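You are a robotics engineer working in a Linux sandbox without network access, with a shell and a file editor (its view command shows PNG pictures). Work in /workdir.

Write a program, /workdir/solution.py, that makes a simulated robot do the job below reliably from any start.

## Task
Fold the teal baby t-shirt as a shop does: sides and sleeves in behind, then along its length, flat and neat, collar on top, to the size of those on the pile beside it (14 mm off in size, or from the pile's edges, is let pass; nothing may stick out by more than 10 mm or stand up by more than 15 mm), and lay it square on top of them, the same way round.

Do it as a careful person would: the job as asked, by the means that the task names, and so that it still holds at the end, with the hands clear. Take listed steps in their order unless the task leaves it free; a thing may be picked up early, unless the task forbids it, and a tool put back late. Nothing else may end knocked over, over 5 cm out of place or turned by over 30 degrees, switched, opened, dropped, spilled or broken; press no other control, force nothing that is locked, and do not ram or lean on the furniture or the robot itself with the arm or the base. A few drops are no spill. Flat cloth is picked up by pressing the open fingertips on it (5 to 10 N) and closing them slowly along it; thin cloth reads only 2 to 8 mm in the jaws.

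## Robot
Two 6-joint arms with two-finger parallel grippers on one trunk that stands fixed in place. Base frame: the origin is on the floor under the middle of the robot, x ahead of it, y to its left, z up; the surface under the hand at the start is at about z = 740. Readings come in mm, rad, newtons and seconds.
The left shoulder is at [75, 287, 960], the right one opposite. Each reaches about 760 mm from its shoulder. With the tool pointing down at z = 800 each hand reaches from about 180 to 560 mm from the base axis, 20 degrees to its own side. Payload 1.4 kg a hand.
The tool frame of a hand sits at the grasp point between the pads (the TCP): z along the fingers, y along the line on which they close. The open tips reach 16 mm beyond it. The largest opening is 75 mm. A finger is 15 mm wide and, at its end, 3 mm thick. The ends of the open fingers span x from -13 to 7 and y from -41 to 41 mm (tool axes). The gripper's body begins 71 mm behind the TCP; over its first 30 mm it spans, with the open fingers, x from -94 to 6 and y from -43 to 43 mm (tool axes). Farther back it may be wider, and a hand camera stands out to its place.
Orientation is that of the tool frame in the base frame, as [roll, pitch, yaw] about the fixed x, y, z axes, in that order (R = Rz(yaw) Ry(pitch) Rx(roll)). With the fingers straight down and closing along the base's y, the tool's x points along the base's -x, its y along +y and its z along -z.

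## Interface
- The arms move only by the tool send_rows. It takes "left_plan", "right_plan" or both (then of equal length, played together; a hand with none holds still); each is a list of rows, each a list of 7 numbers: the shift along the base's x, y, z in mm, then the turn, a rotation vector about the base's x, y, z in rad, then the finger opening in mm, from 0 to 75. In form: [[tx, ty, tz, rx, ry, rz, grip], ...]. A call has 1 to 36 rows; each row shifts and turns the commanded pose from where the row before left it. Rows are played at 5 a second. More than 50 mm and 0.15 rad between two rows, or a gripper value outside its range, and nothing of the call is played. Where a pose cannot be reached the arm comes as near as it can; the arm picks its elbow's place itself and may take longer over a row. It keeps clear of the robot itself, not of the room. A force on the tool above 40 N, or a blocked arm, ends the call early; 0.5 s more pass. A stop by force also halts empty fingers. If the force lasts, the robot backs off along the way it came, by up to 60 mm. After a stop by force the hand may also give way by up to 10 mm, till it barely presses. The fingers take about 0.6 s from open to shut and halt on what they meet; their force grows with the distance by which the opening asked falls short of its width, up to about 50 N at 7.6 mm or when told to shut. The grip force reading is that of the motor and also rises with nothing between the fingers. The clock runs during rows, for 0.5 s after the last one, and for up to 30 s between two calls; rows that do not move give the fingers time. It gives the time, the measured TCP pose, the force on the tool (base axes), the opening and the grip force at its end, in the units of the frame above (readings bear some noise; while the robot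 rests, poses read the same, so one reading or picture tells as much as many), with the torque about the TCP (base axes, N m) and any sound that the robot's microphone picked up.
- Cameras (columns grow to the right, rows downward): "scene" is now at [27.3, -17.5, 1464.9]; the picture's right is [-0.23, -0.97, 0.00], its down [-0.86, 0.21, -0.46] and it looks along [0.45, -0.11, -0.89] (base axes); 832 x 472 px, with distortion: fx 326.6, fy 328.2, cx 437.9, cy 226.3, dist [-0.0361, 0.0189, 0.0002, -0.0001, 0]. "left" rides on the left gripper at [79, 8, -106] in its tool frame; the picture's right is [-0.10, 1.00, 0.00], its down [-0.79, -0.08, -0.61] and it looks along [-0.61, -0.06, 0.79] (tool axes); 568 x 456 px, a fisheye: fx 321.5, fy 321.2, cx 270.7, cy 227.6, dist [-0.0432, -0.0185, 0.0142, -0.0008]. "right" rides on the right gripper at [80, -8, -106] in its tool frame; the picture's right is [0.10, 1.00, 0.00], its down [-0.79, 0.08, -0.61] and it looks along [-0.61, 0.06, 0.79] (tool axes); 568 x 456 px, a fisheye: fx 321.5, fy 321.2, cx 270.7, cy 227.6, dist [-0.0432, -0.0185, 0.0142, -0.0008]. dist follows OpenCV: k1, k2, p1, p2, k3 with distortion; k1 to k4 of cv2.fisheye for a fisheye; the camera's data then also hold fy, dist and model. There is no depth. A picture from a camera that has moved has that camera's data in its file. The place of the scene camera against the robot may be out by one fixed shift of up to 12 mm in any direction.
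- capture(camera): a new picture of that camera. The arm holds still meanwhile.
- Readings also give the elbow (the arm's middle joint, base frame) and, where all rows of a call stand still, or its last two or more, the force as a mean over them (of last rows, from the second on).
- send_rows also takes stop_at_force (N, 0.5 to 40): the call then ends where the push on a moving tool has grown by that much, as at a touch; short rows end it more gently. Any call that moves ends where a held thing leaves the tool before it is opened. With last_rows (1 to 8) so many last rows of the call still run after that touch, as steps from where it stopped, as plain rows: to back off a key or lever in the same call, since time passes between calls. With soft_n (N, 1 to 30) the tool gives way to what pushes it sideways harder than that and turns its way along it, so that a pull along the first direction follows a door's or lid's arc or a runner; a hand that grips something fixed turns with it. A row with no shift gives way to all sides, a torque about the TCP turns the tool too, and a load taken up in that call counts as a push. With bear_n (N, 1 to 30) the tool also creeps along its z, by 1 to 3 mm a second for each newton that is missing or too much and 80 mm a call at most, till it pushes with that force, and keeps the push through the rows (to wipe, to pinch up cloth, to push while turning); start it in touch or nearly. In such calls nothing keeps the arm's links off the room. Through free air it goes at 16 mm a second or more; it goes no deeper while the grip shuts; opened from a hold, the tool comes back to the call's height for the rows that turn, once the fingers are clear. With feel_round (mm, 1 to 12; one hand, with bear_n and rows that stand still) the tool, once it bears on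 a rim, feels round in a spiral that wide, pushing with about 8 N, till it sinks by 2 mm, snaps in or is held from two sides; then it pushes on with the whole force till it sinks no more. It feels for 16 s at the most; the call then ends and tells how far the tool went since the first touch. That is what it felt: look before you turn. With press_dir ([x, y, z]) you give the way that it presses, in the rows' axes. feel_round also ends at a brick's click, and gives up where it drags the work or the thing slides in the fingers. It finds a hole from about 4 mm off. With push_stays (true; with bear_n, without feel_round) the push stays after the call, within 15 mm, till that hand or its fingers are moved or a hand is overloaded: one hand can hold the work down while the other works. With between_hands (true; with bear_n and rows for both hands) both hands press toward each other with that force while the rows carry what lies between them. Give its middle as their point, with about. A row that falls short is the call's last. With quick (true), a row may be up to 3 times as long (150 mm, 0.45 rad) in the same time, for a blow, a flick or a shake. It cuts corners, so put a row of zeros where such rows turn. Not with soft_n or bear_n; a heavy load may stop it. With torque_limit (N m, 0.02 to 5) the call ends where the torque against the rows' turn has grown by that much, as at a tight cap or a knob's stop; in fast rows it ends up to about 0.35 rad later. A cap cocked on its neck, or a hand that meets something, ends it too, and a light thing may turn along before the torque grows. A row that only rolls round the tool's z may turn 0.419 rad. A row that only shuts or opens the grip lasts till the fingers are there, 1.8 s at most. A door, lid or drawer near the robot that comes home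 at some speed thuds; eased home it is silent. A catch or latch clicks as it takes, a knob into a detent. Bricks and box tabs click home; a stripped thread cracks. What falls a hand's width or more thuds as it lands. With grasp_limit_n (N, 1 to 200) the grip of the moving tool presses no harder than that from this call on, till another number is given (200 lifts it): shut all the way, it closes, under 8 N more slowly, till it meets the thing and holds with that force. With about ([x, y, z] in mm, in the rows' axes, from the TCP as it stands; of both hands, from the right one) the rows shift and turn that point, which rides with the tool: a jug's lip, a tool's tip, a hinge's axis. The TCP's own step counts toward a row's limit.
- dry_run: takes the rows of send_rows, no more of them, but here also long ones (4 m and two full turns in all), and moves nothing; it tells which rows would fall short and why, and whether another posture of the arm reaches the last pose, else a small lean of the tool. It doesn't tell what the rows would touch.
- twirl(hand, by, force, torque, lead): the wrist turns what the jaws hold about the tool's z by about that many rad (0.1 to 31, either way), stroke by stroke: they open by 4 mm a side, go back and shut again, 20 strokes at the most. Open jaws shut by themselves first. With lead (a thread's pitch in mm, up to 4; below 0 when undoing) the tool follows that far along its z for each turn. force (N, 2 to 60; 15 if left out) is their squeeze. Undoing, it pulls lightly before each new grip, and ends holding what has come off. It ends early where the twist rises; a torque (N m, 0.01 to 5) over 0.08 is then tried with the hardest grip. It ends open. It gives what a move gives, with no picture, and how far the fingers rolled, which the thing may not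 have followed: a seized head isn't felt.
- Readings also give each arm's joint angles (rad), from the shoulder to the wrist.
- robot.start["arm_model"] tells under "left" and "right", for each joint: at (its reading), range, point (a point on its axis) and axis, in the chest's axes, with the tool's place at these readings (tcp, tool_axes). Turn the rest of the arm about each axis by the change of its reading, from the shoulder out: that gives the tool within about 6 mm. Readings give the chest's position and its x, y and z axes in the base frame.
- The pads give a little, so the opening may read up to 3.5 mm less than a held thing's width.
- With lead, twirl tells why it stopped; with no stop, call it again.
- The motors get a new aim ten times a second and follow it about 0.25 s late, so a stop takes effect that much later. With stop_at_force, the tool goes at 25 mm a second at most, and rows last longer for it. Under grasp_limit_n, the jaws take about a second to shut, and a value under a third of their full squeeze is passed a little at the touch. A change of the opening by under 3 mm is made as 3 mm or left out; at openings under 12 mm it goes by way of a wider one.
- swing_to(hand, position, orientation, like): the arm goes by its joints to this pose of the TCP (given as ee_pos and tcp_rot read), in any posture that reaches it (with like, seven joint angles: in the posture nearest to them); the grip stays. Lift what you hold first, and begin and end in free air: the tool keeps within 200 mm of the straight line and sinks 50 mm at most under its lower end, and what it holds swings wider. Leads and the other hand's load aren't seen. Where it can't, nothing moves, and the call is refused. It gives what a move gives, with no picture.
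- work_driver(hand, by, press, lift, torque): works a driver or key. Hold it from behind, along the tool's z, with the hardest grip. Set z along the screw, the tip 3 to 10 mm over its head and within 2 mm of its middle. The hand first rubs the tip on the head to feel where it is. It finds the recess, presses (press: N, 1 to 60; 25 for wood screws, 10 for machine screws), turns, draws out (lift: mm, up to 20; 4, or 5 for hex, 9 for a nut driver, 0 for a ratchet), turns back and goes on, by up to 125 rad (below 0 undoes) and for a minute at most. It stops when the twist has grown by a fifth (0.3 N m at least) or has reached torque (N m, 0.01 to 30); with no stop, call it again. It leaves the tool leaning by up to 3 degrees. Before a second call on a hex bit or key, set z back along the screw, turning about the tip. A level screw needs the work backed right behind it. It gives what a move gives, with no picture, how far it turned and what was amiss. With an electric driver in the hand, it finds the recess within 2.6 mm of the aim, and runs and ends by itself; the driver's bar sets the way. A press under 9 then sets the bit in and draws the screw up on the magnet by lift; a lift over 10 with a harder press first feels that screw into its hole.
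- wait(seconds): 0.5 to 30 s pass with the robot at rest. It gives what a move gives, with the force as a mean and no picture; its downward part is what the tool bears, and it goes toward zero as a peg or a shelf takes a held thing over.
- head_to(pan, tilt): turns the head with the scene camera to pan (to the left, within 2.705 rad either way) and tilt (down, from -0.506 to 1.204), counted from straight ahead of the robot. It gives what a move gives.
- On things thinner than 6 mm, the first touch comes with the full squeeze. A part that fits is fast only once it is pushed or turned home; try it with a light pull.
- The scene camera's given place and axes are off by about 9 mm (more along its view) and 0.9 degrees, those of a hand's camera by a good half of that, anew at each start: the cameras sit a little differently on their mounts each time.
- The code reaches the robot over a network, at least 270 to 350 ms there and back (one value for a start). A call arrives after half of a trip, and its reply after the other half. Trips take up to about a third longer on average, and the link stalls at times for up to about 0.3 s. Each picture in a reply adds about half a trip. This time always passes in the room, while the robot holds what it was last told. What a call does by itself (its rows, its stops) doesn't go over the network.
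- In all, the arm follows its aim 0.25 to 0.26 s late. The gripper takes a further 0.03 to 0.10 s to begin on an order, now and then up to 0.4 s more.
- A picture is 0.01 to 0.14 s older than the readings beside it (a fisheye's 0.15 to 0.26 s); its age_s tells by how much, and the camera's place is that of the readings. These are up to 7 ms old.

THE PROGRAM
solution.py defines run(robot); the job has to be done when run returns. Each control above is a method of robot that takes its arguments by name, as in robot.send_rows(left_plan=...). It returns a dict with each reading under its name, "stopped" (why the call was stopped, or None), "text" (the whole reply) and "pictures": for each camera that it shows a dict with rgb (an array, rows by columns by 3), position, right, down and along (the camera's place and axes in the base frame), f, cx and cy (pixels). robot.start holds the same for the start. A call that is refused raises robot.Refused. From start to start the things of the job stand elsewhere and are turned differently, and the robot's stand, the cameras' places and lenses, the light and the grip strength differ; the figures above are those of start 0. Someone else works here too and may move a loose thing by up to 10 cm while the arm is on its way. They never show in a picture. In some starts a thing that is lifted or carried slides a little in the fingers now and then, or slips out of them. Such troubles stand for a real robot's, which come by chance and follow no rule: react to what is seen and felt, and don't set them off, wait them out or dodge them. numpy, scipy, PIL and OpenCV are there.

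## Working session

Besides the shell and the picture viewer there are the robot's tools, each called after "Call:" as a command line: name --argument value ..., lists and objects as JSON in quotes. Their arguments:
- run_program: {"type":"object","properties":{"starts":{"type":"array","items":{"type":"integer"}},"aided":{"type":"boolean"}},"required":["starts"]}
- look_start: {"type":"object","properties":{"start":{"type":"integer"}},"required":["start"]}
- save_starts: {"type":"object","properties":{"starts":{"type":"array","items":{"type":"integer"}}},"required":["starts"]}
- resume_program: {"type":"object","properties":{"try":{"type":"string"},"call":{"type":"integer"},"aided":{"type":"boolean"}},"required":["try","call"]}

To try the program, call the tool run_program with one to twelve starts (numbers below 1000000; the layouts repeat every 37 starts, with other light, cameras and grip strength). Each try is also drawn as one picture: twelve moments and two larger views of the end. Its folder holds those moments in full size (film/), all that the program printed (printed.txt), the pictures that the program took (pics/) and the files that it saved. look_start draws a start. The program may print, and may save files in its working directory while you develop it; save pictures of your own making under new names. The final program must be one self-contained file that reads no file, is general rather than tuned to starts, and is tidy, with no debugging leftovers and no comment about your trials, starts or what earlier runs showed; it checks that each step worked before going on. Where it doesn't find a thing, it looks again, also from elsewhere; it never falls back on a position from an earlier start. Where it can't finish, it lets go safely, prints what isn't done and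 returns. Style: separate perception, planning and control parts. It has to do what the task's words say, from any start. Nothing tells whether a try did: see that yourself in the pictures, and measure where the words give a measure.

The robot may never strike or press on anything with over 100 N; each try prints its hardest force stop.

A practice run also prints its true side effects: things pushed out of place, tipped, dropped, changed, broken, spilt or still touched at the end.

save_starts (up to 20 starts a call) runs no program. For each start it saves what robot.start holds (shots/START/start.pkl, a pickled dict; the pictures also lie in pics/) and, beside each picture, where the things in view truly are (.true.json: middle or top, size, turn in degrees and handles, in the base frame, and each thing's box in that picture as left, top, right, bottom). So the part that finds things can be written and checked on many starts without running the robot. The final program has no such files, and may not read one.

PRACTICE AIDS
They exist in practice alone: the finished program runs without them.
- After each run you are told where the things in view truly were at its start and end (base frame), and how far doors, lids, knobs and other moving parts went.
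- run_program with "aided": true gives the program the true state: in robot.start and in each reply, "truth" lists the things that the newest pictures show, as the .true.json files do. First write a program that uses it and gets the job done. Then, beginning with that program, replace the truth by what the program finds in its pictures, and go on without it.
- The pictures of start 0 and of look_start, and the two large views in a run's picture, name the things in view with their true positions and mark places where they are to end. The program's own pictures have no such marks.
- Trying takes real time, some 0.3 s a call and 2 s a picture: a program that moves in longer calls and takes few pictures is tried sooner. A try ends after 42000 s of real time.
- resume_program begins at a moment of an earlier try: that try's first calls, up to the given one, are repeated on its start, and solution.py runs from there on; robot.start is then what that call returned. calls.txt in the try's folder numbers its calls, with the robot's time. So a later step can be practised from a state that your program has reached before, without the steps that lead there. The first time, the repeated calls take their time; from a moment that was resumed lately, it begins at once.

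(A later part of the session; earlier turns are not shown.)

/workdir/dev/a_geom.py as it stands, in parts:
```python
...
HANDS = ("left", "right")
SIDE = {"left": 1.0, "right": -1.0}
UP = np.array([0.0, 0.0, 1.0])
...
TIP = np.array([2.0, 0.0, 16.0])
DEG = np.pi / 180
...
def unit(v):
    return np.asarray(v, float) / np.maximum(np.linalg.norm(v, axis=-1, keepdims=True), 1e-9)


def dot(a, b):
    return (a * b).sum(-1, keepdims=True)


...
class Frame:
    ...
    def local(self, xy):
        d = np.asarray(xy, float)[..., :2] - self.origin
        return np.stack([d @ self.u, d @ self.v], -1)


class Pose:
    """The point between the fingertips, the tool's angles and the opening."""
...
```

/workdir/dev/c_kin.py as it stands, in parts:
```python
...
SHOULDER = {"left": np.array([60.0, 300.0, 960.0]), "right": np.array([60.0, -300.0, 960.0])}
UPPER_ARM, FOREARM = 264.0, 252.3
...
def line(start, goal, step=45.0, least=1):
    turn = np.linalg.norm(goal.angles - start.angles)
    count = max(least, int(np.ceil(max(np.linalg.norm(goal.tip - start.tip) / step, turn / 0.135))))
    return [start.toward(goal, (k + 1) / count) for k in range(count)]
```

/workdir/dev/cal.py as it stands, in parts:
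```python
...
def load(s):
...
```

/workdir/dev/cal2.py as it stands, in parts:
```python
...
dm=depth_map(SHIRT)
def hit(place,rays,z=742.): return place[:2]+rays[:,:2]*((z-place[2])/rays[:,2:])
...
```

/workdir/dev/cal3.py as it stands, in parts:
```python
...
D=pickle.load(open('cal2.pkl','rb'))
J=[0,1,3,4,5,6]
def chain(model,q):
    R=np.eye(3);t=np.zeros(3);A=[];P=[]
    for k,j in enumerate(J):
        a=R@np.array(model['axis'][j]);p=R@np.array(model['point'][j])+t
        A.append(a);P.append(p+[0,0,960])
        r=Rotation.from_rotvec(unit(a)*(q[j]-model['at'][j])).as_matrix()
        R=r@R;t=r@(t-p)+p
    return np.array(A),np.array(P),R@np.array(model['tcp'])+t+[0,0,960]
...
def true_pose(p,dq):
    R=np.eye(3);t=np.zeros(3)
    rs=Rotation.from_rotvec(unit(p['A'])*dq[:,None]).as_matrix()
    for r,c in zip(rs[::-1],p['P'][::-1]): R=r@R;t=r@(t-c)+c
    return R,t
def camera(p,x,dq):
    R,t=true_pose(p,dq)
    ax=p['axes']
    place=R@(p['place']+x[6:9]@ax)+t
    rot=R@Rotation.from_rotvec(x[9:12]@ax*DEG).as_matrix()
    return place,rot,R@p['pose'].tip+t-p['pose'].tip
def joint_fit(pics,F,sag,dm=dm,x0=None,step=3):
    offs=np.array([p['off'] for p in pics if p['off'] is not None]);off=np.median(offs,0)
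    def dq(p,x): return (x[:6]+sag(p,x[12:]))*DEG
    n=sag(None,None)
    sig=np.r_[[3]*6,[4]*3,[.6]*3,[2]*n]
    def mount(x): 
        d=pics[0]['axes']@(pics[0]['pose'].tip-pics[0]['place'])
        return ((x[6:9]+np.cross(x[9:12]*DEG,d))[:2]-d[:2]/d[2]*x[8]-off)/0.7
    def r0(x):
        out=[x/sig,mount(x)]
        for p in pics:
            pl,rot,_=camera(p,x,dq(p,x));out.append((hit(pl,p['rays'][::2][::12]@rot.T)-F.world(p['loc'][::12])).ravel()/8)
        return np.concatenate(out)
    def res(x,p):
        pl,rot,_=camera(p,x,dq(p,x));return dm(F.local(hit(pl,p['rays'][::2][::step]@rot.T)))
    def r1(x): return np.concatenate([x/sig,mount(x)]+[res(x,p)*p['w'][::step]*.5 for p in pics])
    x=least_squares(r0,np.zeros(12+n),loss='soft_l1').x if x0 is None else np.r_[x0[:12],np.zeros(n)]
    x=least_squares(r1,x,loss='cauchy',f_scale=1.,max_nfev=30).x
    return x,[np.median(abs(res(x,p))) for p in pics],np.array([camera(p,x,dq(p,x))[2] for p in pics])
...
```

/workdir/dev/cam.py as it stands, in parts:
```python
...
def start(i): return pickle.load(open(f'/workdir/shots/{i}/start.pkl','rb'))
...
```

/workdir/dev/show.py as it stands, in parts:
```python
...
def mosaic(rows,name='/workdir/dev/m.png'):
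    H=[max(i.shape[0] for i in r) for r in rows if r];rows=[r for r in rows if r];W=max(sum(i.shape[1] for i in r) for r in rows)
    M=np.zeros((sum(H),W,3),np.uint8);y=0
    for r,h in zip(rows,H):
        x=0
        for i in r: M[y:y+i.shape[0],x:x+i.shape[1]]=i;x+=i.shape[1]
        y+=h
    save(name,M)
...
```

```bash
cd /workdir/dev; cat > cal4.py <<'E'
from cal3 import *
import matplotlib; matplotlib.use('Agg'); import matplotlib.pyplot as plt
E
python3 -c "import matplotlib" 2>&1; cat > cal4.py <<'E'
from cal3 import *
# per picture joint deviations round the joint fit
out={}
for s in D:
    for h in HANDS:
        pics=D[s]['pics'][h];F=D[s]['F']
        if not pics: continue
        x,med,tips=joint_fit(pics,F,none)
        N=len(pics);use=[3,4,5]
        offs=np.array([p['off'] for p in pics if p['off'] is not None]);off=np.median(offs,0)
        sig=np.r_[[2,2,2,4,4,4],[4]*3,[.5]*3,[1.5]*(N*len(use))]
        d0=pics[0]['axes']@(pics[0]['pose'].tip-pics[0]['place'])
        def dq(x,i):
            d=x[:6].copy();d[use]+=x[12+i*len(use):12+(i+1)*len(use)];return d*DEG
        def res(x,i):
            p=pics[i];pl,rot,_=camera(p,x,dq(x,i));return dm(F.local(hit(pl,p['rays'][::6]@rot.T)))
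        def r(x): return np.concatenate([x/sig,((x[6:9]+np.cross(x[9:12]*DEG,d0))[:2]-d0[:2]/d0[2]*x[8]-off)/.7]+[res(x,i)*pics[i]['w'][::3]*.5 for i in range(N)])
        y=least_squares(r,np.r_[x,np.zeros(N*len(use))],loss='cauchy',max_nfev=25).x
        dev=np.array([dq(y,i)/DEG for i in range(N)])
        out[s,h]=(y,dev)
        o=np.argsort([p['q'][4] for p in pics])
        print(s,h[0],'dq',y[:3],'m',y[6:12],'med',np.array([np.median(abs(res(y,i))) for i in o]))
        print('    q4 ',np.array([pics[i]['q'][4] for i in o]))
        print('    tau',np.array([pics[i]['tau'][3] for i in o]))
        print('    d4 ',dev[o,3])
pickle.dump(out,open('cal4.pkl','wb'))
E
time python3 cal4.py
```

```text
Traceback (most recent call last):
  File "<string>", line 1, in <module>
    import matplotlib
ModuleNotFoundError: No module named 'matplotlib'
5 l dq [ 1.3  2.1 -3.6] m [ 1.2  2.4 14.3  0.2 -0.3 -0.2] med [0.7 0.3 0.9 1.4 0.3 0.2 1.5 0.7 1.5 0.3 1.  1.2 0.9 0.6]
    q4  [0.9 0.9 0.9 1.  1.  1.  1.1 1.1 1.2 1.2 1.3 1.3 1.4 1.5]
    tau [-0.  -0.  -0.1  0.4 -0.2 -0.2  0.4  0.1  0.2 -0.1  0.   0.1 -0.  -0.5]
    d4  [3.5 3.7 2.8 2.8 3.4 3.4 3.2 3.2 3.3 2.8 2.9 2.4 2.7 2.1]
5 r dq [-0.2  0.4  0.3] m [-1.6 -1.9 -0.9 -0.1 -0.1 -0.2] med [1.  1.2 1.4 0.3 1.2 0.4 1.1 0.6 1.7 0.5 0.9 0.3 0.3 0.4]
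    q4  [0.3 0.4 0.7 0.7 0.8 0.9 1.  1.  1.  1.1 1.2 1.4 1.4 1.4]
    tau [ 0.7  1.1  0.8  0.8  0.7  0.6  0.5 -0.1  0.4  0.2  0.1 -0.1 -0.1 -0.2]
    d4  [-0.9 -0.3 -0.9  0.1 -0.4 -0.1 -0.6 -1.1 -1.5 -0.5 -1.5 -0.8 -1.  -1. ]
6 l dq [ 1.8  0.2 -0.3] m [ 4.3 -3.9  4.7 -0.7  0.   0. ] med [0.6 1.4 0.6 0.5 0.4 0.4 0.4 1.1 1.6 0.8 0.4 1.1 0.8 0.5]
    q4  [0.5 0.7 0.8 0.9 0.9 1.  1.  1.  1.  1.  1.1 1.3 1.4 1.5]
    tau [ 0.2  0.5 -0.  -0.   0.3 -0.1 -0.1  0.   0.1 -0.  -0.  -0.2 -0.2 -0.7]
    d4  [-0.2  0.7 -0.   0.1 -0.3 -0.1 -0.1 -0.7 -0.   0.  -0.4 -0.3 -0.1 -1.4]
8 l dq [-0.1  0.4  0.1] m [ 3.2 -2.9  2.4 -0.7 -0.  -0.1] med [1.  0.6 0.4 0.3 0.5 1.3 0.3 0.6 1.5 1.4 1.1 0.6 0.8 1.1]
    q4  [0.5 0.8 0.8 0.9 1.  1.  1.1 1.1 1.1 1.3 1.3 1.5 1.5 1.5]
    tau [ 0.1 -0.  -0.  -0.1 -0.1  0.1 -0.1  0.1  0.   0.2 -0.2 -0.7 -0.3 -0.4]
    d4  [-1.1 -1.1 -0.6 -0.7 -0.8 -1.7 -0.7 -0.5 -0.9 -0.4 -0.6 -1.9 -1.  -1.8]
8 r dq [ 1.4 -1.7  4. ] m [ 1.6 -7.5 -2.4 -2.  -0.  -0.3] med [1.4 1.1 0.9 0.8 0.4 0.7 1.4 0.4 1.7 1.1 0.9 0.8 0.3 0.4]
    q4  [0.1 0.8 0.9 1.  1.  1.1 1.1 1.2 1.2 1.2 1.3 1.3 1.3 1.5]
    tau [ 0.6 -0.1  0.6 -0.1 -0.  -0.1  0.2  0.3 -0.1  0.1  0.1  0.  -0.3 -0.6]
    d4  [-5.4 -5.2 -4.  -5.1 -4.8 -5.  -3.8 -5.8 -3.9 -4.  -4.8 -4.1 -5.1 -5.3]
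9 l dq [0.3 0.5 0.3] m [ 4.1  0.5 -0.3 -0.6 -0.4 -0.4] med [1.  1.3 0.6 1.3 0.6 1.  0.7 0.5 1.6 0.5 0.5 1.  1.2 0.7]
    q4  [0.2 0.8 0.8 0.9 0.9 1.  1.  1.  1.  1.3 1.4 1.4 1.5 1.5]
    tau [ 0.3  0.5 -0.   0.  -0.   0.1 -0.1 -0.1  0.  -0.   0.1 -0.2 -0.5 -0.7]
    d4  [-1.1 -0.2 -1.1 -1.8 -0.6 -0.5 -0.8 -0.8 -0.7 -0.6 -0.5 -0.7 -1.8 -1.8]
9 r dq [ 0.4  1.1 -0.3] m [ 2.3 -2.4 -1.7 -2.1  0.3  0.1] med [0.8 0.4 0.6 0.7 0.7 0.7 1.1 0.3 0.5 1.1 1.2 0.9 0.7 0.9]
    q4  [0.3 0.8 0.9 1.  1.  1.2 1.2 1.2 1.3 1.3 1.3 1.5 1.5 1.5]
    tau [ 0.4 -0.  -0.  -0.1 -0.2 -0.2  0.2 -0.   0.1 -0.1 -0.3 -0.2 -0.6 -0.3]
    d4  [ 0.8  0.5  0.9  0.9  0.8 -1.2  0.9  0.4 -0.3  0.7  0.1  0.8 -1.   0.8]
11 l dq [ 0.3 -0.1  1.3] m [ 2.   5.2  4.5 -0.2 -0.6 -0.2] med [1.  0.8 1.2 0.8 0.8 0.8 0.6 0.9 1.3 0.5 0.6 0.9 0.6 0.5]
    q4  [0.1 0.8 0.9 0.9 1.  1.  1.1 1.1 1.1 1.2 1.3 1.4 1.5 1.5]
    tau [ 0.5 -0.   0.2  0.  -0.  -0.1 -0.1 -0.2  0.3  0.1  0.  -0.2 -0.3 -0.6]
    d4  [-2.4 -2.6 -2.3 -3.  -2.  -2.2 -2.  -2.6 -1.6 -1.8 -1.7 -2.1 -2.2 -2.9]
11 r dq [0.8 0.3 0.2] m [ 1.2 -0.5 -4.2 -1.   1.2 -0. ] med [1.  0.5 1.3 0.6 0.6 0.7 0.4 0.3 0.5 0.8 1.2 0.4 0.4 0.4]
    q4  [0.2 0.8 0.9 0.9 1.  1.  1.  1.2 1.2 1.2 1.2 1.4 1.4 1.5]
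    tau [ 0.4 -0.   0.1 -0.  -0.1 -0.1 -0.3 -0.1  0.1  0.1 -0.4 -0.4 -0.7 -0.4]
    d4  [-0.7 -0.9 -0.8 -0.4 -0.7 -0.6 -2.1 -0.8 -1.1 -0.2 -1.1 -0.9 -2.3 -0.8]
14 l dq [-0.7  2.6 -3.5] m [-3.   3.6  0.7  0.2  0.1  0.2] med [0.9 1.1 0.9 0.9 1.5 0.7 1.  0.2 0.3 0.3 0.3 0.9 0.9 0.6]
    q4  [0.3 0.7 0.8 1.  1.  1.1 1.1 1.1 1.1 1.1 1.1 1.3 1.4 1.5]
    tau [ 0.4  0.7 -0.1  0.5  0.3  0.3 -0.   0.   0.3 -0.1 -0.1  0.1 -0.2 -0.5]
    d4  [4.  3.5 4.4 3.9 2.5 3.2 2.5 3.6 3.7 3.6 3.6 3.2 2.  2.8]
14 r dq [-0.8  2.  -4. ] m [ 2.7  4.8  0.6  0.9 -0.  -0.7] med [1.  0.3 0.5 0.4 0.5 1.2 0.4 0.8 0.9 1.2 1.5 1.3 1.  0.9]
    q4  [0.6 0.8 0.8 0.9 1.  1.  1.  1.2 1.2 1.2 1.3 1.5 1.5 1.5]
    tau [ 0.  -0.  -0.  -0.2 -0.1  0.1 -0.1  0.1 -0.1  0.1 -0.1 -0.3 -0.2 -0.7]
    d4  [5.8 5.7 6.  5.7 5.6 5.8 5.5 5.4 4.3 5.  4.2 4.4 4.3 4.2]
16 l dq [ 0.2  1.8 -3.8] m [-1.9  0.1  9.1  0.6  0.   0.1] med [0.8 0.9 0.4 0.4 0.3 1.6 1.  1.6 0.5 0.3 1.2 1.7 1.6 0.6]
    q4  [0.7 0.8 0.9 1.  1.  1.1 1.1 1.1 1.2 1.2 1.4 1.4 1.4 1.5]
    tau [ 0.  -0.  -0.  -0.2 -0.2  0.3  0.1  0.2  0.1 -0.1 -0.1 -0.1 -0.1 -0.6]
    d4  [4.8 4.8 5.  4.7 4.7 5.3 3.8 3.8 4.6 4.3 3.7 3.4 3.4 3.4]
16 r dq [-1.7  3.8 -5.4] m [-5.9  1.1  4.9 -0.2 -0.1 -0.1] med [1.  1.2 1.8 0.4 1.3 0.6 0.3 1.2 1.2 0.5 0.4 0.3 1.2 0.4]
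    q4  [0.6 0.7 0.7 0.9 1.  1.  1.1 1.1 1.1 1.2 1.2 1.2 1.3 1.5]
    tau [ 0.4  0.8  0.6 -0.1  0.4  0.5  0.3  0.2  0.3 -0.1 -0.  -0.1 -0.1 -0.4]
    d4  [5.5 5.1 4.7 6.1 4.7 5.4 5.3 3.5 4.8 5.4 5.2 5.6 2.8 4.7]
24 l dq [ 0.   0.6 -0.4] m [ 0.4 -4.9 -3.   0.1  0.   0. ] med [0.9 0.6 0.3 0.2 0.4 0.5 1.7 0.3 1.4 0.8 0.8 1.  0.5 0.5]
    q4  [0.8 0.8 0.9 1.  1.  1.1 1.1 1.1 1.2 1.2 1.3 1.4 1.5 1.5]
    tau [-0.  -0.  -0.  -0.2 -0.2  0.1  0.2 -0.1  0.2  0.1 -0.  -0.1 -0.6 -0.2]
    d4  [-0.6 -0.3 -0.4 -0.5 -0.6 -0.5 -0.7 -0.7 -0.1 -0.5 -0.5 -0.7 -0.8 -0.6]
24 r dq [-0.7  2.9 -3.8] m [-0.8 -2.3 -8.5 -0.2  0.  -0.2] med [1.  1.2 1.4 0.5 0.7 1.1 0.5 1.3 1.6 0.4 0.6 0.3 1.2 0.5]
    q4  [0.4 0.6 0.8 0.9 0.9 0.9 1.  1.1 1.2 1.2 1.2 1.3 1.4 1.5]
    tau [ 0.4  0.9  0.5  0.7 -0.1  0.5  0.5  0.4  0.1 -0.1  0.  -0.1 -0.1 -0.4]
    d4  [3.6 3.8 2.8 4.3 4.1 3.3 4.1 3.2 2.4 3.6 3.4 3.7 1.5 2.8]
30 l dq [ 0.3 -0.5  1.9] m [ 2.  -4.3 -1.2 -1.1  0.2  0.2] med [1.9 1.6 0.7 1.2 0.4 1.6 0.3 0.5 0.8 0.8 0.6 0.6 0.4 0.6]
    q4  [0.8 0.8 0.9 0.9 1.  1.1 1.1 1.1 1.2 1.2 1.3 1.3 1.4 1.5]
    tau [ 0.5  0.1 -0.   0.5 -0.   0.2 -0.2 -0.1  0.2  0.2  0.1  0.1 -0.1 -0.4]
    d4  [-2.8 -3.  -3.  -2.2 -2.8 -2.9 -3.  -3.1 -2.5 -2.9 -3.  -2.5 -2.9 -3.2]
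30 r dq [ 2.5 -5.5 12. ] m [ 0.2  5.5 -4.7 -1.3 -0.3 -0.6] med [1.1 1.8 1.3 1.2 0.6 0.9 0.6 1.4 1.7 0.7 0.9 0.5 0.6 0.6]
    q4  [0.5 0.7 0.8 0.9 0.9 1.  1.  1.1 1.1 1.2 1.3 1.3 1.3 1.5]
    tau [ 0.9  0.6  0.3  0.6  0.6 -0.1  0.4  0.4  0.3  0.1 -0.  -0.1 -0.1 -0.3]
    d4  [-13.1 -12.9 -14.5 -12.6 -13.8 -15.8 -13.2 -12.6 -11.6 -12.7 -11.3 -13.8 -13.8 -13.1]
35 l dq [-0.7  0.9 -0.4] m [-0.6 -2.1 -9.9 -0.2  0.   0.1] med [1.1 0.8 1.  0.7 1.2 0.7 0.5 1.4 0.6 0.5 0.8 0.8 0.8 0.8]
    q4  [0.1 0.8 1.  1.  1.  1.1 1.1 1.1 1.2 1.3 1.3 1.4 1.5 1.5]
    tau [ 0.5 -0.1  0.  -0.   0.4 -0.1 -0.1  0.1  0.2  0.1 -0.3 -0.1 -0.2 -0.6]
    d4  [-0.   0.  -0.3  0.1  0.4 -0.1  0.  -0.   0.3  0.1 -1.1 -0.2 -0.2 -0.3]
35 r dq [-1.4  1.1 -1.7] m [-1.7 -2.4 -1.1 -0.7 -0.2 -0.5] med [0.8 0.5 0.7 0.7 0.5 0.8 1.2 0.5 0.4 1.3 0.8 1.3 1.  0.9]
    q4  [0.3 0.8 0.9 1.  1.  1.  1.1 1.1 1.2 1.2 1.2 1.4 1.5 1.5]
    tau [ 0.2 -0.  -0.  -0.1 -0.1 -0.2 -0.1 -0.1  0.1 -0.3  0.1 -0.4 -0.7 -0.4]
    d4  [2.8 2.2 2.3 2.1 2.1 1.3 2.  2.  2.2 1.4 2.3 1.4 1.4 1.4]
real	0m33.578s
user	1m4.072s
sys	0m0.207s
```

```bash
cd /workdir/dev; sed -i 's/sig=np.r_\[\[2,2,2,4,4,4\]/sig=np.r_[[2,5,10,10,4,4]/; s/\[1.5\]\*(N/[0.8]*(N/' cal4.py; sed -i '/^        print(/d' cal4.py; sed -i 's/sig=np.r_\[\[3\]\*6/sig=np.r_[[2,5,10,10,4,4]/' cal3.py; python3 cal4.py; cat > t.py <<'E'
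from cal3 import *
O=pickle.load(open('cal4.pkl','rb'))
W=420
ims=[[],[],[]]
def plot(xs,ys,t):
    im=np.zeros((300,W,3),np.uint8);xs=np.array(xs);lo,hi=xs.min(),xs.max()
    cv2.line(im,(0,150),(W,150),(80,80,80));z=int((0-lo)/(hi-lo)*(W-20)+10);cv2.line(im,(z,0),(z,300),(80,80,80))
    for x,y in zip(xs,ys): cv2.circle(im,(int((x-lo)/(hi-lo)*(W-20)+10),int(150-y*70)),2,(255,255,0),-1)
    return lab(im,'%s %.2f..%.2f'%(t,lo,hi))
rows=[]
for j in (3,4,5):
    T=[];Q=[];Y=[];DQ=[]
    for (s,h),(y,dev) in O.items():
        pics=D[s]['pics'][h];sg=1 if h=='left' or j==3 else 1
        prev=None
        for i,p in enumerate(pics):
            T.append(p['tau'][j]);Q.append(p['q'][J[j]]);Y.append(dev[i,j]-y[j]);DQ.append(0 if prev is None else p['q'][J[j]]-prev);prev=p['q'][J[j]]
    rows.append([plot(T,Y,'tau%d'%j),plot(Q,Y,'q%d'%j),plot(DQ,Y,'dq%d'%j)])
mosaic(rows)
for k,(y,dev) in O.items(): print(k,y[:6],y[6:12])
E
python3 t.py
```

```text
(5, 'left') [ 1.3  2.1 -3.6  3.1  3.5 -3.5] [ 1.2  2.4 14.5  0.1 -0.3 -0.2]
(5, 'right') [-0.2  0.6  0.1 -0.5  0.7  3.1] [-1.5 -1.5 -0.4 -0.5 -0.2 -0.1]
(6, 'left') [ 1.8  0.2 -0.3 -0.3  4.4 -1.6] [ 4.3 -3.9  4.2 -0.5  0.   0. ]
(8, 'left') [-0.1  0.4  0.1 -0.9  0.6  1.9] [ 3.2 -2.9  2.4 -0.7  0.1 -0.1]
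(8, 'right') [ 1.4 -1.9  4.1 -5.3  1.   3.1] [ 1.5 -7.4 -4.4 -1.2 -0.  -0.3]
(9, 'left') [ 0.3  0.5  0.3 -0.8  2.   3. ] [ 3.9  0.5 -0.1 -0.7 -0.2 -0.5]
(9, 'right') [ 0.4  1.  -0.1 -0.4  2.1  3.7] [ 1.3 -2.2 -4.  -1.2  0.1 -0.1]
(11, 'left') [ 0.3 -0.1  1.3 -2.3  1.5  3.2] [ 1.7  5.3  4.6 -0.2 -0.3 -0.3]
(11, 'right') [ 0.9  0.2  0.3 -1.4  1.5 -1. ] [ 0.9 -0.3 -5.3 -0.6  0.6 -0. ]
(14, 'left') [-0.7  2.6 -3.5  3.5  1.2  0.2] [-3.1  3.7  1.   0.1  0.1  0.2]
(14, 'right') [-0.8  2.  -3.9  5.4  0.5 -2.5] [ 2.7  4.9  0.9  0.7 -0.  -0.7]
(16, 'left') [ 0.1  1.8 -3.9  4.4  2.4 -1.3] [-1.9 -0.1  9.5  0.6  0.   0.1]
(16, 'right') [-1.7  3.8 -5.4  5.1 -1.5 -0.4] [-5.9  1.1  4.9 -0.2 -0.1 -0.1]
(24, 'left') [ 0.   0.6 -0.4 -0.4  0.1 -1.1] [ 0.3 -4.9 -2.7 -0.1  0.1  0. ]
(24, 'right') [-0.7  3.  -3.9  3.6  0.8 -1.3] [-1.1 -2.3 -7.9 -0.4 -0.1 -0.3]
(30, 'left') [ 0.3 -0.6  2.1 -3.1  0.2 -1. ] [ 2.1 -4.3 -1.7 -0.9  0.2  0.2]
(30, 'right') [  2.5  -5.5  12.  -13.1   2.8   2. ] [ 0.3  5.5 -4.9 -1.3 -0.4 -0.5]
(35, 'left') [-0.7  0.9 -0.5  0.  -0.1  1.3] [-0.6 -2.1 -9.7 -0.4  0.   0.1]
(35, 'right') [-1.4  1.1 -1.8  2.  -0.8 -2.2] [-1.7 -2.4 -0.7 -0.9 -0.2 -0.5]
```

View /workdir/dev/m.png

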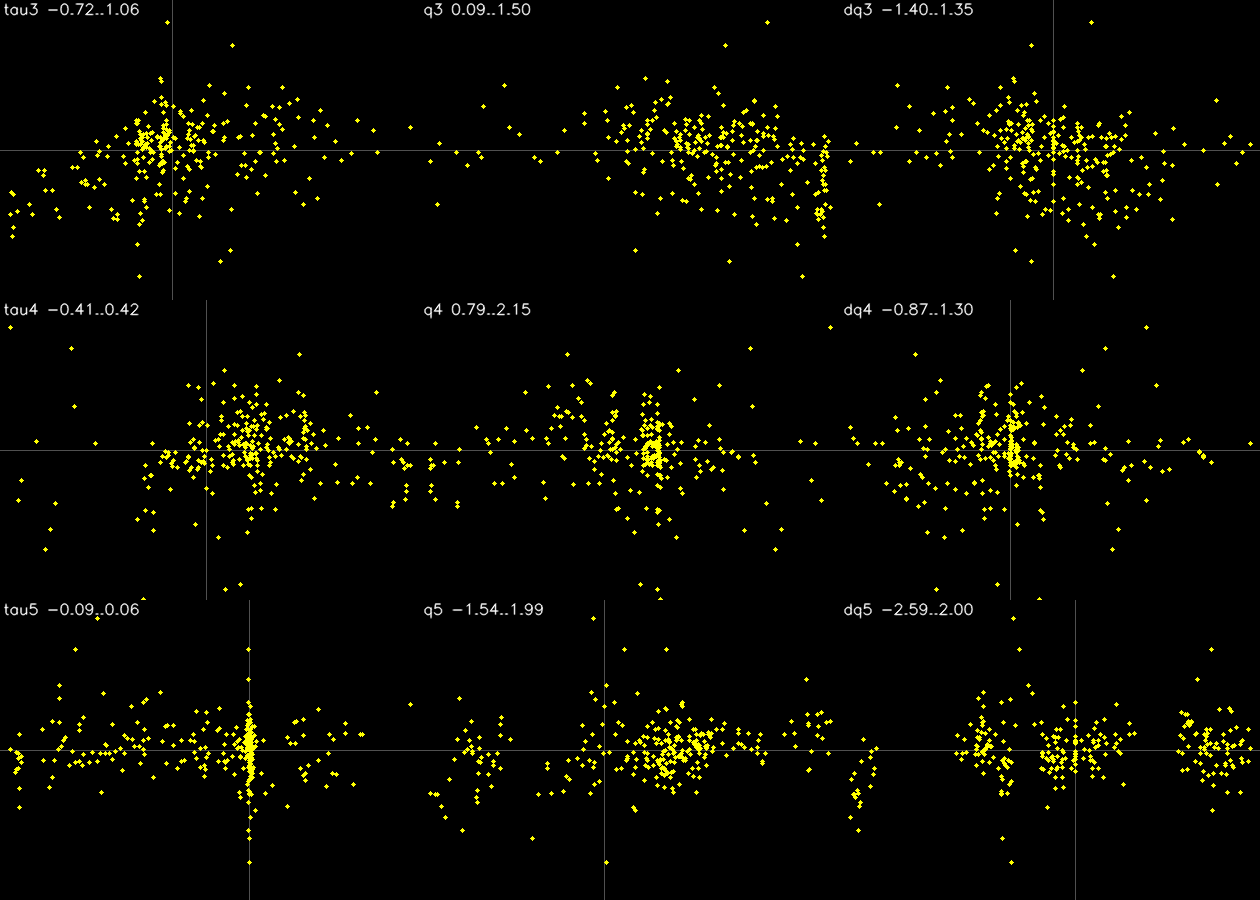

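```bash
cd /workdir/dev; cat > t.py <<'E'
from cal3 import *
O=pickle.load(open('cal4.pkl','rb'))
Y=[]
for (s,h),(y,dev) in O.items():
    M=pickle.load(open(f'/workdir/shots/{s}/start.pkl','rb'))['arm_model'][h]
    A,P,tcp=chain(M,np.array(M['at']))
    R,t=true_pose(dict(A=A,P=P),y[:6]*DEG)
    pics=D[s]['pics'][h]
    tips=np.array([camera(p,y,dev[i]*DEG)[2] for i,p in enumerate(pics)])
    tipc=np.array([camera(p,y,y[:6]*DEG)[2] for i,p in enumerate(pics)])
    print(s,h[0],'at start',tcp,R@tcp+t-tcp,'| tips mean',tips.mean(0),'sd',tips.std(0),'const-vs-free sd',(tips-tipc).std(0))
    Y.append(y[:6]*[1 if h=='left' else 1,1,1,1,1,1])
Y=np.array(Y)
print(np.round(np.corrcoef(Y.T),2).tolist());print(Y.mean(0),Y.std(0))
u,sv,vt=np.linalg.svd(Y,full_matrices=False);print(sv/np.sqrt(len(Y)));print(np.round(vt,2).tolist())
E
python3 t.py; for s in 30 14 8; do echo == $s; grep -E "align|shift" ../runs/027_start$s/log.txt | cut -c1-110 | head -24; done
```

```text
5 l at start [ 309.4  247.9 1016.2] [3.  6.8 7. ] | tips mean [ 1.8  3.3 -1.1] sd [3.6 2.7 4.2] const-vs-free sd [1.9 1.4 0.7]
5 r at start [326.4 -74.2 952.9] [ 3.1  0.8 -4.4] | tips mean [ 2.6 -0.6 -5.6] sd [1.3 1.  0.6] const-vs-free sd [1.  1.2 0.5]
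6 l at start [ 322.8  230.1 1006.5] [3.4 4.9 0. ] | tips mean [ 3.1  1.6 -2.3] sd [3.1 1.8 3.5] const-vs-free sd [1.5 1.2 0.7]
8 l at start [ 295.6  154.1 1002.5] [ 4.3 -1.1 -2.9] | tips mean [ 3.6 -0.4 -3.9] sd [1.1 0.6 1.1] const-vs-free sd [1.5 1.3 0.7]
8 r at start [ 264.9  -70.7 1009.4] [ 0.6  9.3 -9.6] | tips mean [-2.3 10.  -4.1] sd [2.3 3.  3.5] const-vs-free sd [2.  2.  0.9]
9 l at start [312.6 117.  952.8] [ 3.6  0.1 -4.9] | tips mean [ 3.   0.8 -5.8] sd [1.2 1.  1.5] const-vs-free sd [1.7 1.2 0.8]
9 r at start [ 307.4 -133.8  952.9] [ 3.5  0.1 -5.6] | tips mean [ 2.  -0.9 -7.1] sd [1.4 1.8 1.9] const-vs-free sd [1.7 1.1 0.6]
11 l at start [337.5 204.4 952.7] [ 4.3 -0.7 -6.1] | tips mean [ 3.6 -1.9 -6.2] sd [0.9 1.4 1.3] const-vs-free sd [1.3 1.1 0.4]
11 r at start [ 313.9 -115.2  982.5] [ 3.8  2.  -3.4] | tips mean [ 2.8  1.8 -4. ] sd [2.1 1.5 1.6] const-vs-free sd [1.1 0.9 0.4]
14 l at start [324.5  80.6 952.8] [4.7 5.7 0.1] | tips mean [ 5.   7.8 -6.2] sd [1.4 2.1 4.2] const-vs-free sd [1.9 2.5 0.9]
14 r at start [ 310.7 -123.2  952.9] [-1.1 -9.6  8.3] | tips mean [-0.3 -9.8  4.6] sd [3.  3.  2.9] const-vs-free sd [2.1 2.5 1.4]
16 l at start [ 277.6  185.8 1027.1] [-0.5  8.3  9.5] | tips mean [1.1 7.1 3.3] sd [2.8 3.3 3.2] const-vs-free sd [2.3 2.9 1.1]
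16 r at start [268.4 -51.  952.8] [ 5.8 -1.9  4.3] | tips mean [ 4.1 -9.8 -6.9] sd [1.6 2.2 5.1] const-vs-free sd [2.3 3.  1.1]
24 l at start [ 314.6  240.3 1024.9] [ 4.   0.1 -1.2] | tips mean [ 2.9 -0.6 -2.9] sd [0.9 0.7 0.8] const-vs-free sd [0.7 0.8 0.3]
24 r at start [269.8 -49.8 984.5] [ 5.6 -4.3  0.9] | tips mean [ 4.1 -8.6 -8.6] sd [1.5 2.5 4.3] const-vs-free sd [1.5 2.7 1.3]
30 l at start [353.4 176.  953. ] [ 3.1 -1.4 -6.7] | tips mean [ 3.1 -2.3 -5. ] sd [1.4 1.  1.4] const-vs-free sd [0.8 1.  0.4]
30 r at start [ 315.  -110.4  952.9] [ -3.7   6.1 -25.3] | tips mean [-1.7 17.6 -4.2] sd [3.5 2.7 9.3] const-vs-free sd [3.3 4.1 1.5]
35 l at start [310.2 126.9 952.7] [ 3.5  0.7 -2.8] | tips mean [ 3.8  1.8 -4.8] sd [1.7 1.2 1.4] const-vs-free sd [1.2 1.2 0.6]
35 r at start [ 364.  -222.5  952.8] [ 0.5 -6.9  2.3] | tips mean [ 3.6 -6.1  0.9] sd [1.7 2.  1.5] const-vs-free sd [1.7 1.7 0.9]
[[1.0, -0.75, 0.71, -0.72, 0.8, 0.19], [-0.75, 1.0, -0.99, 0.97, -0.31, -0.43], [0.71, -0.99, 1.0, -0.99, 0.25, 0.51], [-0.72, 0.97, -0.99, 1.0, -0.25, -0.52], [0.8, -0.31, 0.25, -0.25, 1.0, -0.01], [0.19, -0.43, 0.51, -0.52, -0.01, 1.0]]
[ 0.2  0.7 -0.4 -0.1  1.2  0.3] [1.  1.9 3.8 4.2 1.4 2.2]
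[6.1 2.  1.9 0.6 0.4 0.1]
[[-0.12, 0.31, -0.61, 0.68, -0.06, -0.2], [0.33, 0.09, -0.06, -0.07, 0.87, -0.34], [0.01, -0.26, 0.16, -0.02, -0.31, -0.9], [0.3, -0.72, 0.14, 0.58, 0.09, 0.19], [0.73, -0.07, -0.51, -0.31, -0.31, 0.05], [-0.5, -0.55, -0.56, -0.32, 0.19, 0.0]]
== 30
   align left [-18.2 -11. ] turn 3.9 share 91 scale 104 z 1.0
shift [-18.2 -11.   16.8] room [ 768.8 -198. ]
   align left [1.1 0.2] turn 0.8 share 77 scale 104 z 1.0
   align right [ 14.4 -39.6] turn -3.0 share 99 scale 96 z 1.0
   align left [2.4 0.3] turn 1.0 share 78 scale 103 z -0.4
   align right [ 19.7 -33.6] turn -2.5 share 99 scale 96 z -8.1
   align left [ 8.7 -1.5] turn -0.6 share 79 scale 101 z -2.3
   align right [ 24.6 -33.3] turn 2.8 share 97 scale 96 z -10.1
   align left [ 5.9 -1.4] turn -1.0 share 78 scale 104 z 0.6
   align right [ 20.8 -34.4] turn 2.3 share 97 scale 96 z -6.2
   align left [12.8 -5.1] turn -4.8 share 84 scale 99 z -2.4
   align right [ 27.5 -32.2] turn 3.4 share 96 scale 96 z -12.8
   align left [10.5 -4.9] turn -4.7 share 85 scale 101 z -0.2
   align right [ 22.8 -33.6] turn 2.6 share 97 scale 96 z -8.0
== 14
   align left [14.8  2.1] turn 0.1 share 100 scale 97 z 1.0
shift [14.8  2.1  8.2] room [ 725.8 -309.9]
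   align left [1.5 4.2] turn 0.6 share 100 scale 97 z 1.0
   align right [-3.9 24.2] turn -2.5 share 100 scale 96 z 1.0
   align left [1.3 4.3] turn 0.6 share 99 scale 97 z 1.5
   align right [-4.8 22.8] turn -2.5 share 100 scale 96 z 3.9
   align right [8.4 5.7] turn -2.9 share 100 scale 100 z 3.1
   align left [ 0.5 -6.5] turn -0.9 share 100 scale 96 z 0.1
   align right [5.7 5.3] turn -2.8 share 100 scale 102 z 6.0
   align left [ 2.6 -5.9] turn -0.9 share 100 scale 96 z 12.8
   align left [4.2 2.8] turn -1.1 share 100 scale 100 z 10.6
   align right [ 5.4 13.2] turn -2.4 share 85 scale 96 z 4.3
   align left [3.6 3.2] turn -1.0 share 99 scale 100 z 10.9
   align right [ 3.3 11.3] turn -2.6 share 84 scale 96 z 6.5
   align left [5.8 0.4] turn -0.7 share 100 scale 96 z 9.2
   align right [ 3.6 10.9] turn -3.9 share 94 scale 97 z 6.0
   align left [4.4 2.2] turn -0.3 share 100 scale 97 z 10.7
   align right [ 3.7 10.5] turn -3.6 share 93 scale 98 z 6.4
== 8
   align left [-13.7   0.4] turn 0.8 share 100 scale 100 z 1.0
shift [-13.7   0.4   2.1] room [ 677.3 -202.6]
   align left [-1.2 -0.6] turn -0.2 share 92 scale 98 z 1.0
   align right [ 15.8 -21.4] turn 0.6 share 100 scale 96 z 1.0
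   align left [-1.2 -0.6] turn -0.2 share 92 scale 98 z 1.0
   align right [ 15.8 -21.4] turn 0.6 share 100 scale 96 z 1.0
   align right [-6.1 -3.4] turn 7.2 share 66 scale 104 z -0.5
   align left [ 4.7 -4.6] turn -2.2 share 100 scale 96 z -0.2
   align right [-2.4 -5.3] turn 7.2 share 69 scale 104 z -3.6
   align left [ 3.6 -2.4] turn -2.2 share 100 scale 96 z 4.8
   align left [2.5 0.1] turn -2.8 share 100 scale 104 z 3.8
   align right [-13.2 -18. ] turn 5.1 share 69 scale 104 z -3.8
   align left [ 3.6 -1. ] turn -3.0 share 100 scale 104 z 3.0
   align right [-10.1 -17.4] turn 5.2 share 71 scale 104 z -5.2
   align left [ 3.8 -0. ] turn -2.9 share 100 scale 104 z 2.9
   align right [-10.7 -13.8] turn 4.1 share 78 scale 104 z -5.7
   align left [2.9 0.8] turn -2.7 share 99 scale 104 z 3.5
   align right [ -9.4 -12.9] turn 3.9 share 81 scale 104 z -6.4
```

```bash
cd /workdir/dev; cat old2/d_plan.py | sed -n '/^def tightening_moves/,$p'; sed -n '/def fold_length/,/def find_packet/p' old2/j_job.py; grep -n "HEM\|LENGTH" old2/d_plan.py | head
```

```text
(no output)
```

```bash
cd /workdir/dev; cat > t.py <<'E'
from cal3 import *
O=pickle.load(open('cal4.pkl','rb'))
def skeleton(hand,tips,axes):
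    x, y, z = axes[:, :, 0], axes[:, :, 1], axes[:, :, 2]
    tcp = tips - axes @ TIP
    knuckle = tcp - 44 * x - 169.9 * z
    out = unit((knuckle - SHOULDER[hand]) * [1, 1, 0])
    across = np.cross(UP, out)
    link = unit(z - dot(z, across) * across)
    wrist, shoulder = knuckle - 70.4 * link, SHOULDER[hand] + 20 * out
    def slope(v): return np.arctan2(v[:, 2:], dot(v, out))
    span = np.linalg.norm(wrist - shoulder, axis=1, keepdims=True)
    rise = slope(wrist - shoulder) + np.arccos(np.clip((UPPER_ARM ** 2 + span ** 2 - FOREARM ** 2) / (2 * UPPER_ARM * span), -1, 1))
    elbow = shoulder + UPPER_ARM * (np.cos(rise) * out + np.sin(rise) * UP)
    return np.stack([UP+0*out,across,across,across,np.cross(across,link),z],1),np.stack([SHOULDER[hand]+0*out,shoulder,elbow,wrist,knuckle,knuckle],1)
for h in HANDS:
    p=D[30]['pics'][h][3]
    A,P=skeleton(h,p['pose'].tip[None],p['pose'].axes[None])
    print(h,(A[0]*p['A']).sum(1).round(2).tolist(),np.linalg.norm(np.cross(P[0]-p['P'],p['A']),axis=1))
sg={h:np.sign((skeleton(h,D[30]['pics'][h][3]['pose'].tip[None],D[30]['pics'][h][3]['pose'].axes[None])[0][0]*D[30]['pics'][h][3]['A']).sum(1)) for h in HANDS}
def errs(r):
    E=[]
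    for (s,h),(y,dev) in O.items():
        k=SIDE[h];p=Pose([r[0],k*r[1],r[2]],[0,0,0],0)
        A,P=skeleton(h,p.tip[None],p.axes[None])
        R,t=true_pose(dict(A=A[0],P=P[0]),y[:6]*sg[h]*DEG)
        E.append((R@p.tip+t-p.tip)*[1,k,1])
    return np.array(E)
for h in HANDS:
    m=np.array([k[1]==h for k in O])
    r=least_squares(lambda r:(errs(r)[m]-errs(r)[m].mean(0)).ravel(),[350,200,850],loss='soft_l1').x
    print(h,r,errs(r)[m].mean(0),errs(r)[m].std(0));print(errs(r)[m].T)
r=least_squares(lambda r:(errs(r)-errs(r).mean(0)).ravel(),[350,200,850],loss='soft_l1').x
print(r,errs(r).mean(0),errs(r).std(0));print(errs(r).T)
E
python3 t.py
```

```text
left [-1.0, 1.0, 1.0, 1.0, -1.0, -1.0] [0.  0.  0.1 0.5 3.1 0.2]
right [1.0, 1.0, 1.0, 1.0, 1.0, 1.0] [0.  0.  0.1 0.1 4.1 0.3]
left [ 17.8 -39.  724.7] [ 3.6 -1.5 -3.3] [2.6 1.2 1.3]
[[ 4.1  4.   2.6  4.4  3.3  7.9  7.1  0.1 -1.   3.6]
 [-2.2 -0.4 -3.2 -1.4 -2.9 -1.4 -1.5 -2.1  1.  -1.2]
 [-3.5 -3.1 -2.8 -5.  -4.1 -5.4 -0.6 -2.1 -2.6 -3.8]]
right [276.8 250.1 698.5] [-0.9  2.4 -2. ] [6.8 3.  1.7]
[[ -0.9  -3.2  -1.2   3.5   0.8   5.7   4.3 -18.5   1.3]
 [  0.7  -4.1   2.7   1.7   7.    1.1   5.7   2.    4.4]
 [ -2.7  -1.8  -4.   -2.2   1.8  -3.1  -3.4  -2.   -0.3]]
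[283.8  70.9 694.3] [ 2.   2.1 -3.1] [4.4 3.  1.8]
[[  6.7   1.    4.6   2.8  -3.9   2.1   1.1   2.5   2.4   5.2   2.7   6.5   5.3   2.1   5.3  -0.7 -13.6   1.9   3.5]
 [  2.9   0.9   3.3  -0.5  -5.1   1.8   2.2  -0.2  -1.1   5.5   8.2   4.9   1.9  -0.9   5.1   0.2   4.2   1.7   5.4]
 [ -2.7  -4.   -2.1  -3.   -2.   -4.6  -6.3  -4.1  -3.1  -4.9   1.2   0.3  -4.5  -2.5  -5.5  -3.   -3.   -3.8  -0.5]]
```

```bash
cd /workdir/dev; ls old2; cat old2/d_plan.py | cut -c1-170
```

```text
a_geom.py
b_see.py
c_kin.py
d_plan.py
e_ctl.py
j_job.py
x_res.py


PARK = {"left": Pose([265, 420, 965], [30 * DEG, 0, 0], 40), "right": Pose([205, -235, 975], [0, 4 * DEG, 0], 40)}
PILE_TOP = 40.0
SHOULDER_U = 336.0
WORLD = Frame((0, 0), 0)


def reflect(point, a, b):
    along = unit(np.subtract(b, a))
    d = np.subtract(point, a)
    return a + 2 * (d @ along) * along - d


def fold_way(here, flat, goal, height):
    way = arch_way(flat, goal, height)
    return np.vstack([here, way[np.argmin(np.linalg.norm(way - here, axis=1)) + 3:]])


class Grab:
    """A pinch of an edge: the inner fingertip presses on the spot, the outer one stands on the table beyond the rim."""

    def __init__(self, spot, inward, angles, rim, style):
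        self.spot, (self.yaw, self.lean) = np.array(spot, float), angles[:2]
        self.tilt, self.share, gap = style
        self.sense = np.sign(closing_line(angles) @ inward)
        self.inward = np.append(self.sense * closing_line(angles), 0)
        self.opening = 20.0
        while self.opening < 48 and any(
                cv2.pointPolygonTest(rim.astype(np.float32), self.spot - (self.opening + 1.5) * self.inward[:2]
                                     + beside * heading(self.yaw), True) > -gap for beside in (-6, 0, 6)):
            self.opening += 1

    def closing(self):
        tilt = self.tilt * DEG
        return [Pose(at_height(self.spot, grip / 2 * abs(np.sin(tilt)))
                     - self.inward * (grip / 2 + 1.5 + self.share * (self.opening - grip)),
                     [self.yaw, self.lean, self.sense * tilt], grip)
                for grip in np.linspace(self.opening, 0, int(self.opening / 5.2) + 1)]


def side_holds(side):
    """Where the hands hold one side of the shirt, and how they are turned there: at the cuff and near the hem."""
    k = SIDE[side]
    return {side: (np.array(V['cuff']) * [1, k], k * 20 * DEG), other(side): (np.array(V['corner']) * [1, k], k * 25 * DEG)}


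def side_moves(side, frame, crease, bias, held=None):
    """Both hands take one side over the crease, whose distances from the middle at hem and shoulder are given."""
    k, moves = SIDE[side], {}
    for hand, (uv, yaw) in side_holds(side).items():
        end = reflect(uv, np.array([0, k * crease[0]]), np.array([SHOULDER_U, k * crease[1]]))
        flat = at_height(frame.world(uv), 0) + bias[hand]
        goal = at_height(frame.world(end), V['end'][hand != side] + 3 * (hand == side == 'right')) + bias[hand]
        tilt, share, _ = V['style'][hand != side]
        beyond = np.append(k * closing_line([frame.angle + yaw]) * (16 + 10 * share), 0)
        start = held[hand] if held else Pose(flat + beyond, [frame.angle + yaw, 0, -k * tilt * DEG], 0)
        turn = 0.15 if hand == side else 0.35
        last = Pose(goal, [2 * frame.angle - start.angles[0], 0, k * 18 * DEG], 0)
        moves[hand] = Move(start, last, (0, 0, 0) if held else (turn, 0.35, 0), (turn, 0.4, 0.3),
                           way=fold_way(start.tip, flat, goal, V['arch'] * np.linalg.norm(uv - end)))
    return moves
```

```bash
cd /workdir/dev; awk '/def fold_hem|def fold_len/,/def roll|def turn_over|def flip|def lay/' old2/j_job.py | cut -c1-170 | head -80; grep -n "def " old2/j_job.py; cat mk.sh lg.sh all.sh v.py t6.py
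```

```text
7:def must(ok):
13:    def __init__(self, robot):
19:    def at(self, hand, xy, height):
22:    def plan(self, moves, step=45.0, hover=0.0):
25:    def scene(self, tag):
31:    def shirt(self, tag, height=3):
34:    def survey(self):
60:    def find_pile(self, view):
64:    def hand_view(self, hand, tag):
75:    def align(self, hand, sight, shape, frame, spot, colour=is_teal, height=3):
86:    def hover(self, poses, height):
90:    def touch(self, hand):
99:    def take(self, grabs, shape, frame, height=23, rim=3, thick=1.5, least=1.0):
105:        def aim(h):
146:    def let_go(self, grabs, opening=22, tag='over', out=13, rise=3):
161:    def slide(self):
167:        def strain(shift):
201:    def refit(self, seen, k, reach):
211:    def sides(self):
237:    def widths(self, seen, F):
241:    def length(self, seen):
278:    def packet(self, tag, angle, height):
#!/bin/bash
cd /workdir/dev; cat "$@" > ../solution.py; python3 -m py_compile ../solution.py && echo built; date
#!/bin/bash
# lg.sh RUN START [pattern]
grep -E "${3:-HELD|FOLDED|PINCH|PACKET|PILE|SHOVED|ROLL|LAID|RESULT|FINAL|AGAIN|GIVE UP|STOP|REACH|Error}" /workdir/runs/$1_start$2/log.txt | sed -E 's/^ +//; s/\. /  /g; s/ +/ /g' | cut -c1-${W:-150}
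#!/bin/bash
cd /workdir/dev
(python3 fake.py $(seq 0 2 36) > /tmp/fa.txt 2>&1 &  python3 fake.py $(seq 1 2 35) > /tmp/fb.txt 2>&1; wait)
cat /tmp/fa.txt /tmp/fb.txt | grep -v "^The shirt is" | awk '/worst/{ if (substr($7,2)+0<1) printf "%s %s%s%s; ",$1,$7,$8,$9; next} {print}'; echo
for i in $(seq 0 36); do grep -h SPARE /tmp/fk/$i/log.txt | awk -v i=$i '$2<-1{printf "%s:%s %s %s %s; ",i,$2,$3,$4,$5}'; done; echo
for i in $(seq 0 36); do echo -n "$i:"; grep -hE "SLID|SHORT [1-9]|Error" /tmp/fk/$i/log.txt | tr -d '\n' | sed -E 's/SLID//g; s/\.[0-9 ]//g; s/  */ /g'; echo -n " "; done
from lib import *
import sys
ims=[]
for spec in sys.argv[2:]:
    run,s,pat=spec.split(':')
    for p in pat.split(','):
        for f in snaps(run,int(s),p): ims.append(near(f,r=55 if 'scene' in f or 'side' in f else 150,size=int(sys.argv[1])))
n=1400//int(sys.argv[1])
mosaic([ims[i:i+n] for i in range(0,len(ims),n)])
from lib import *
import sys
run=sys.argv[1];pat=sys.argv[2];k=int(sys.argv[3]);size=int(sys.argv[4]);ims=[]
for s in sys.argv[5:]:
    f=snaps(run,int(s),pat)
    if len(f)>(k if k>=0 else -k-1): ims.append(near(f[k],r=62 if 'scene' in f[k] else 170,size=size))
n=1400//size
mosaic([ims[i:i+n] for i in range(0,len(ims),n)])
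```

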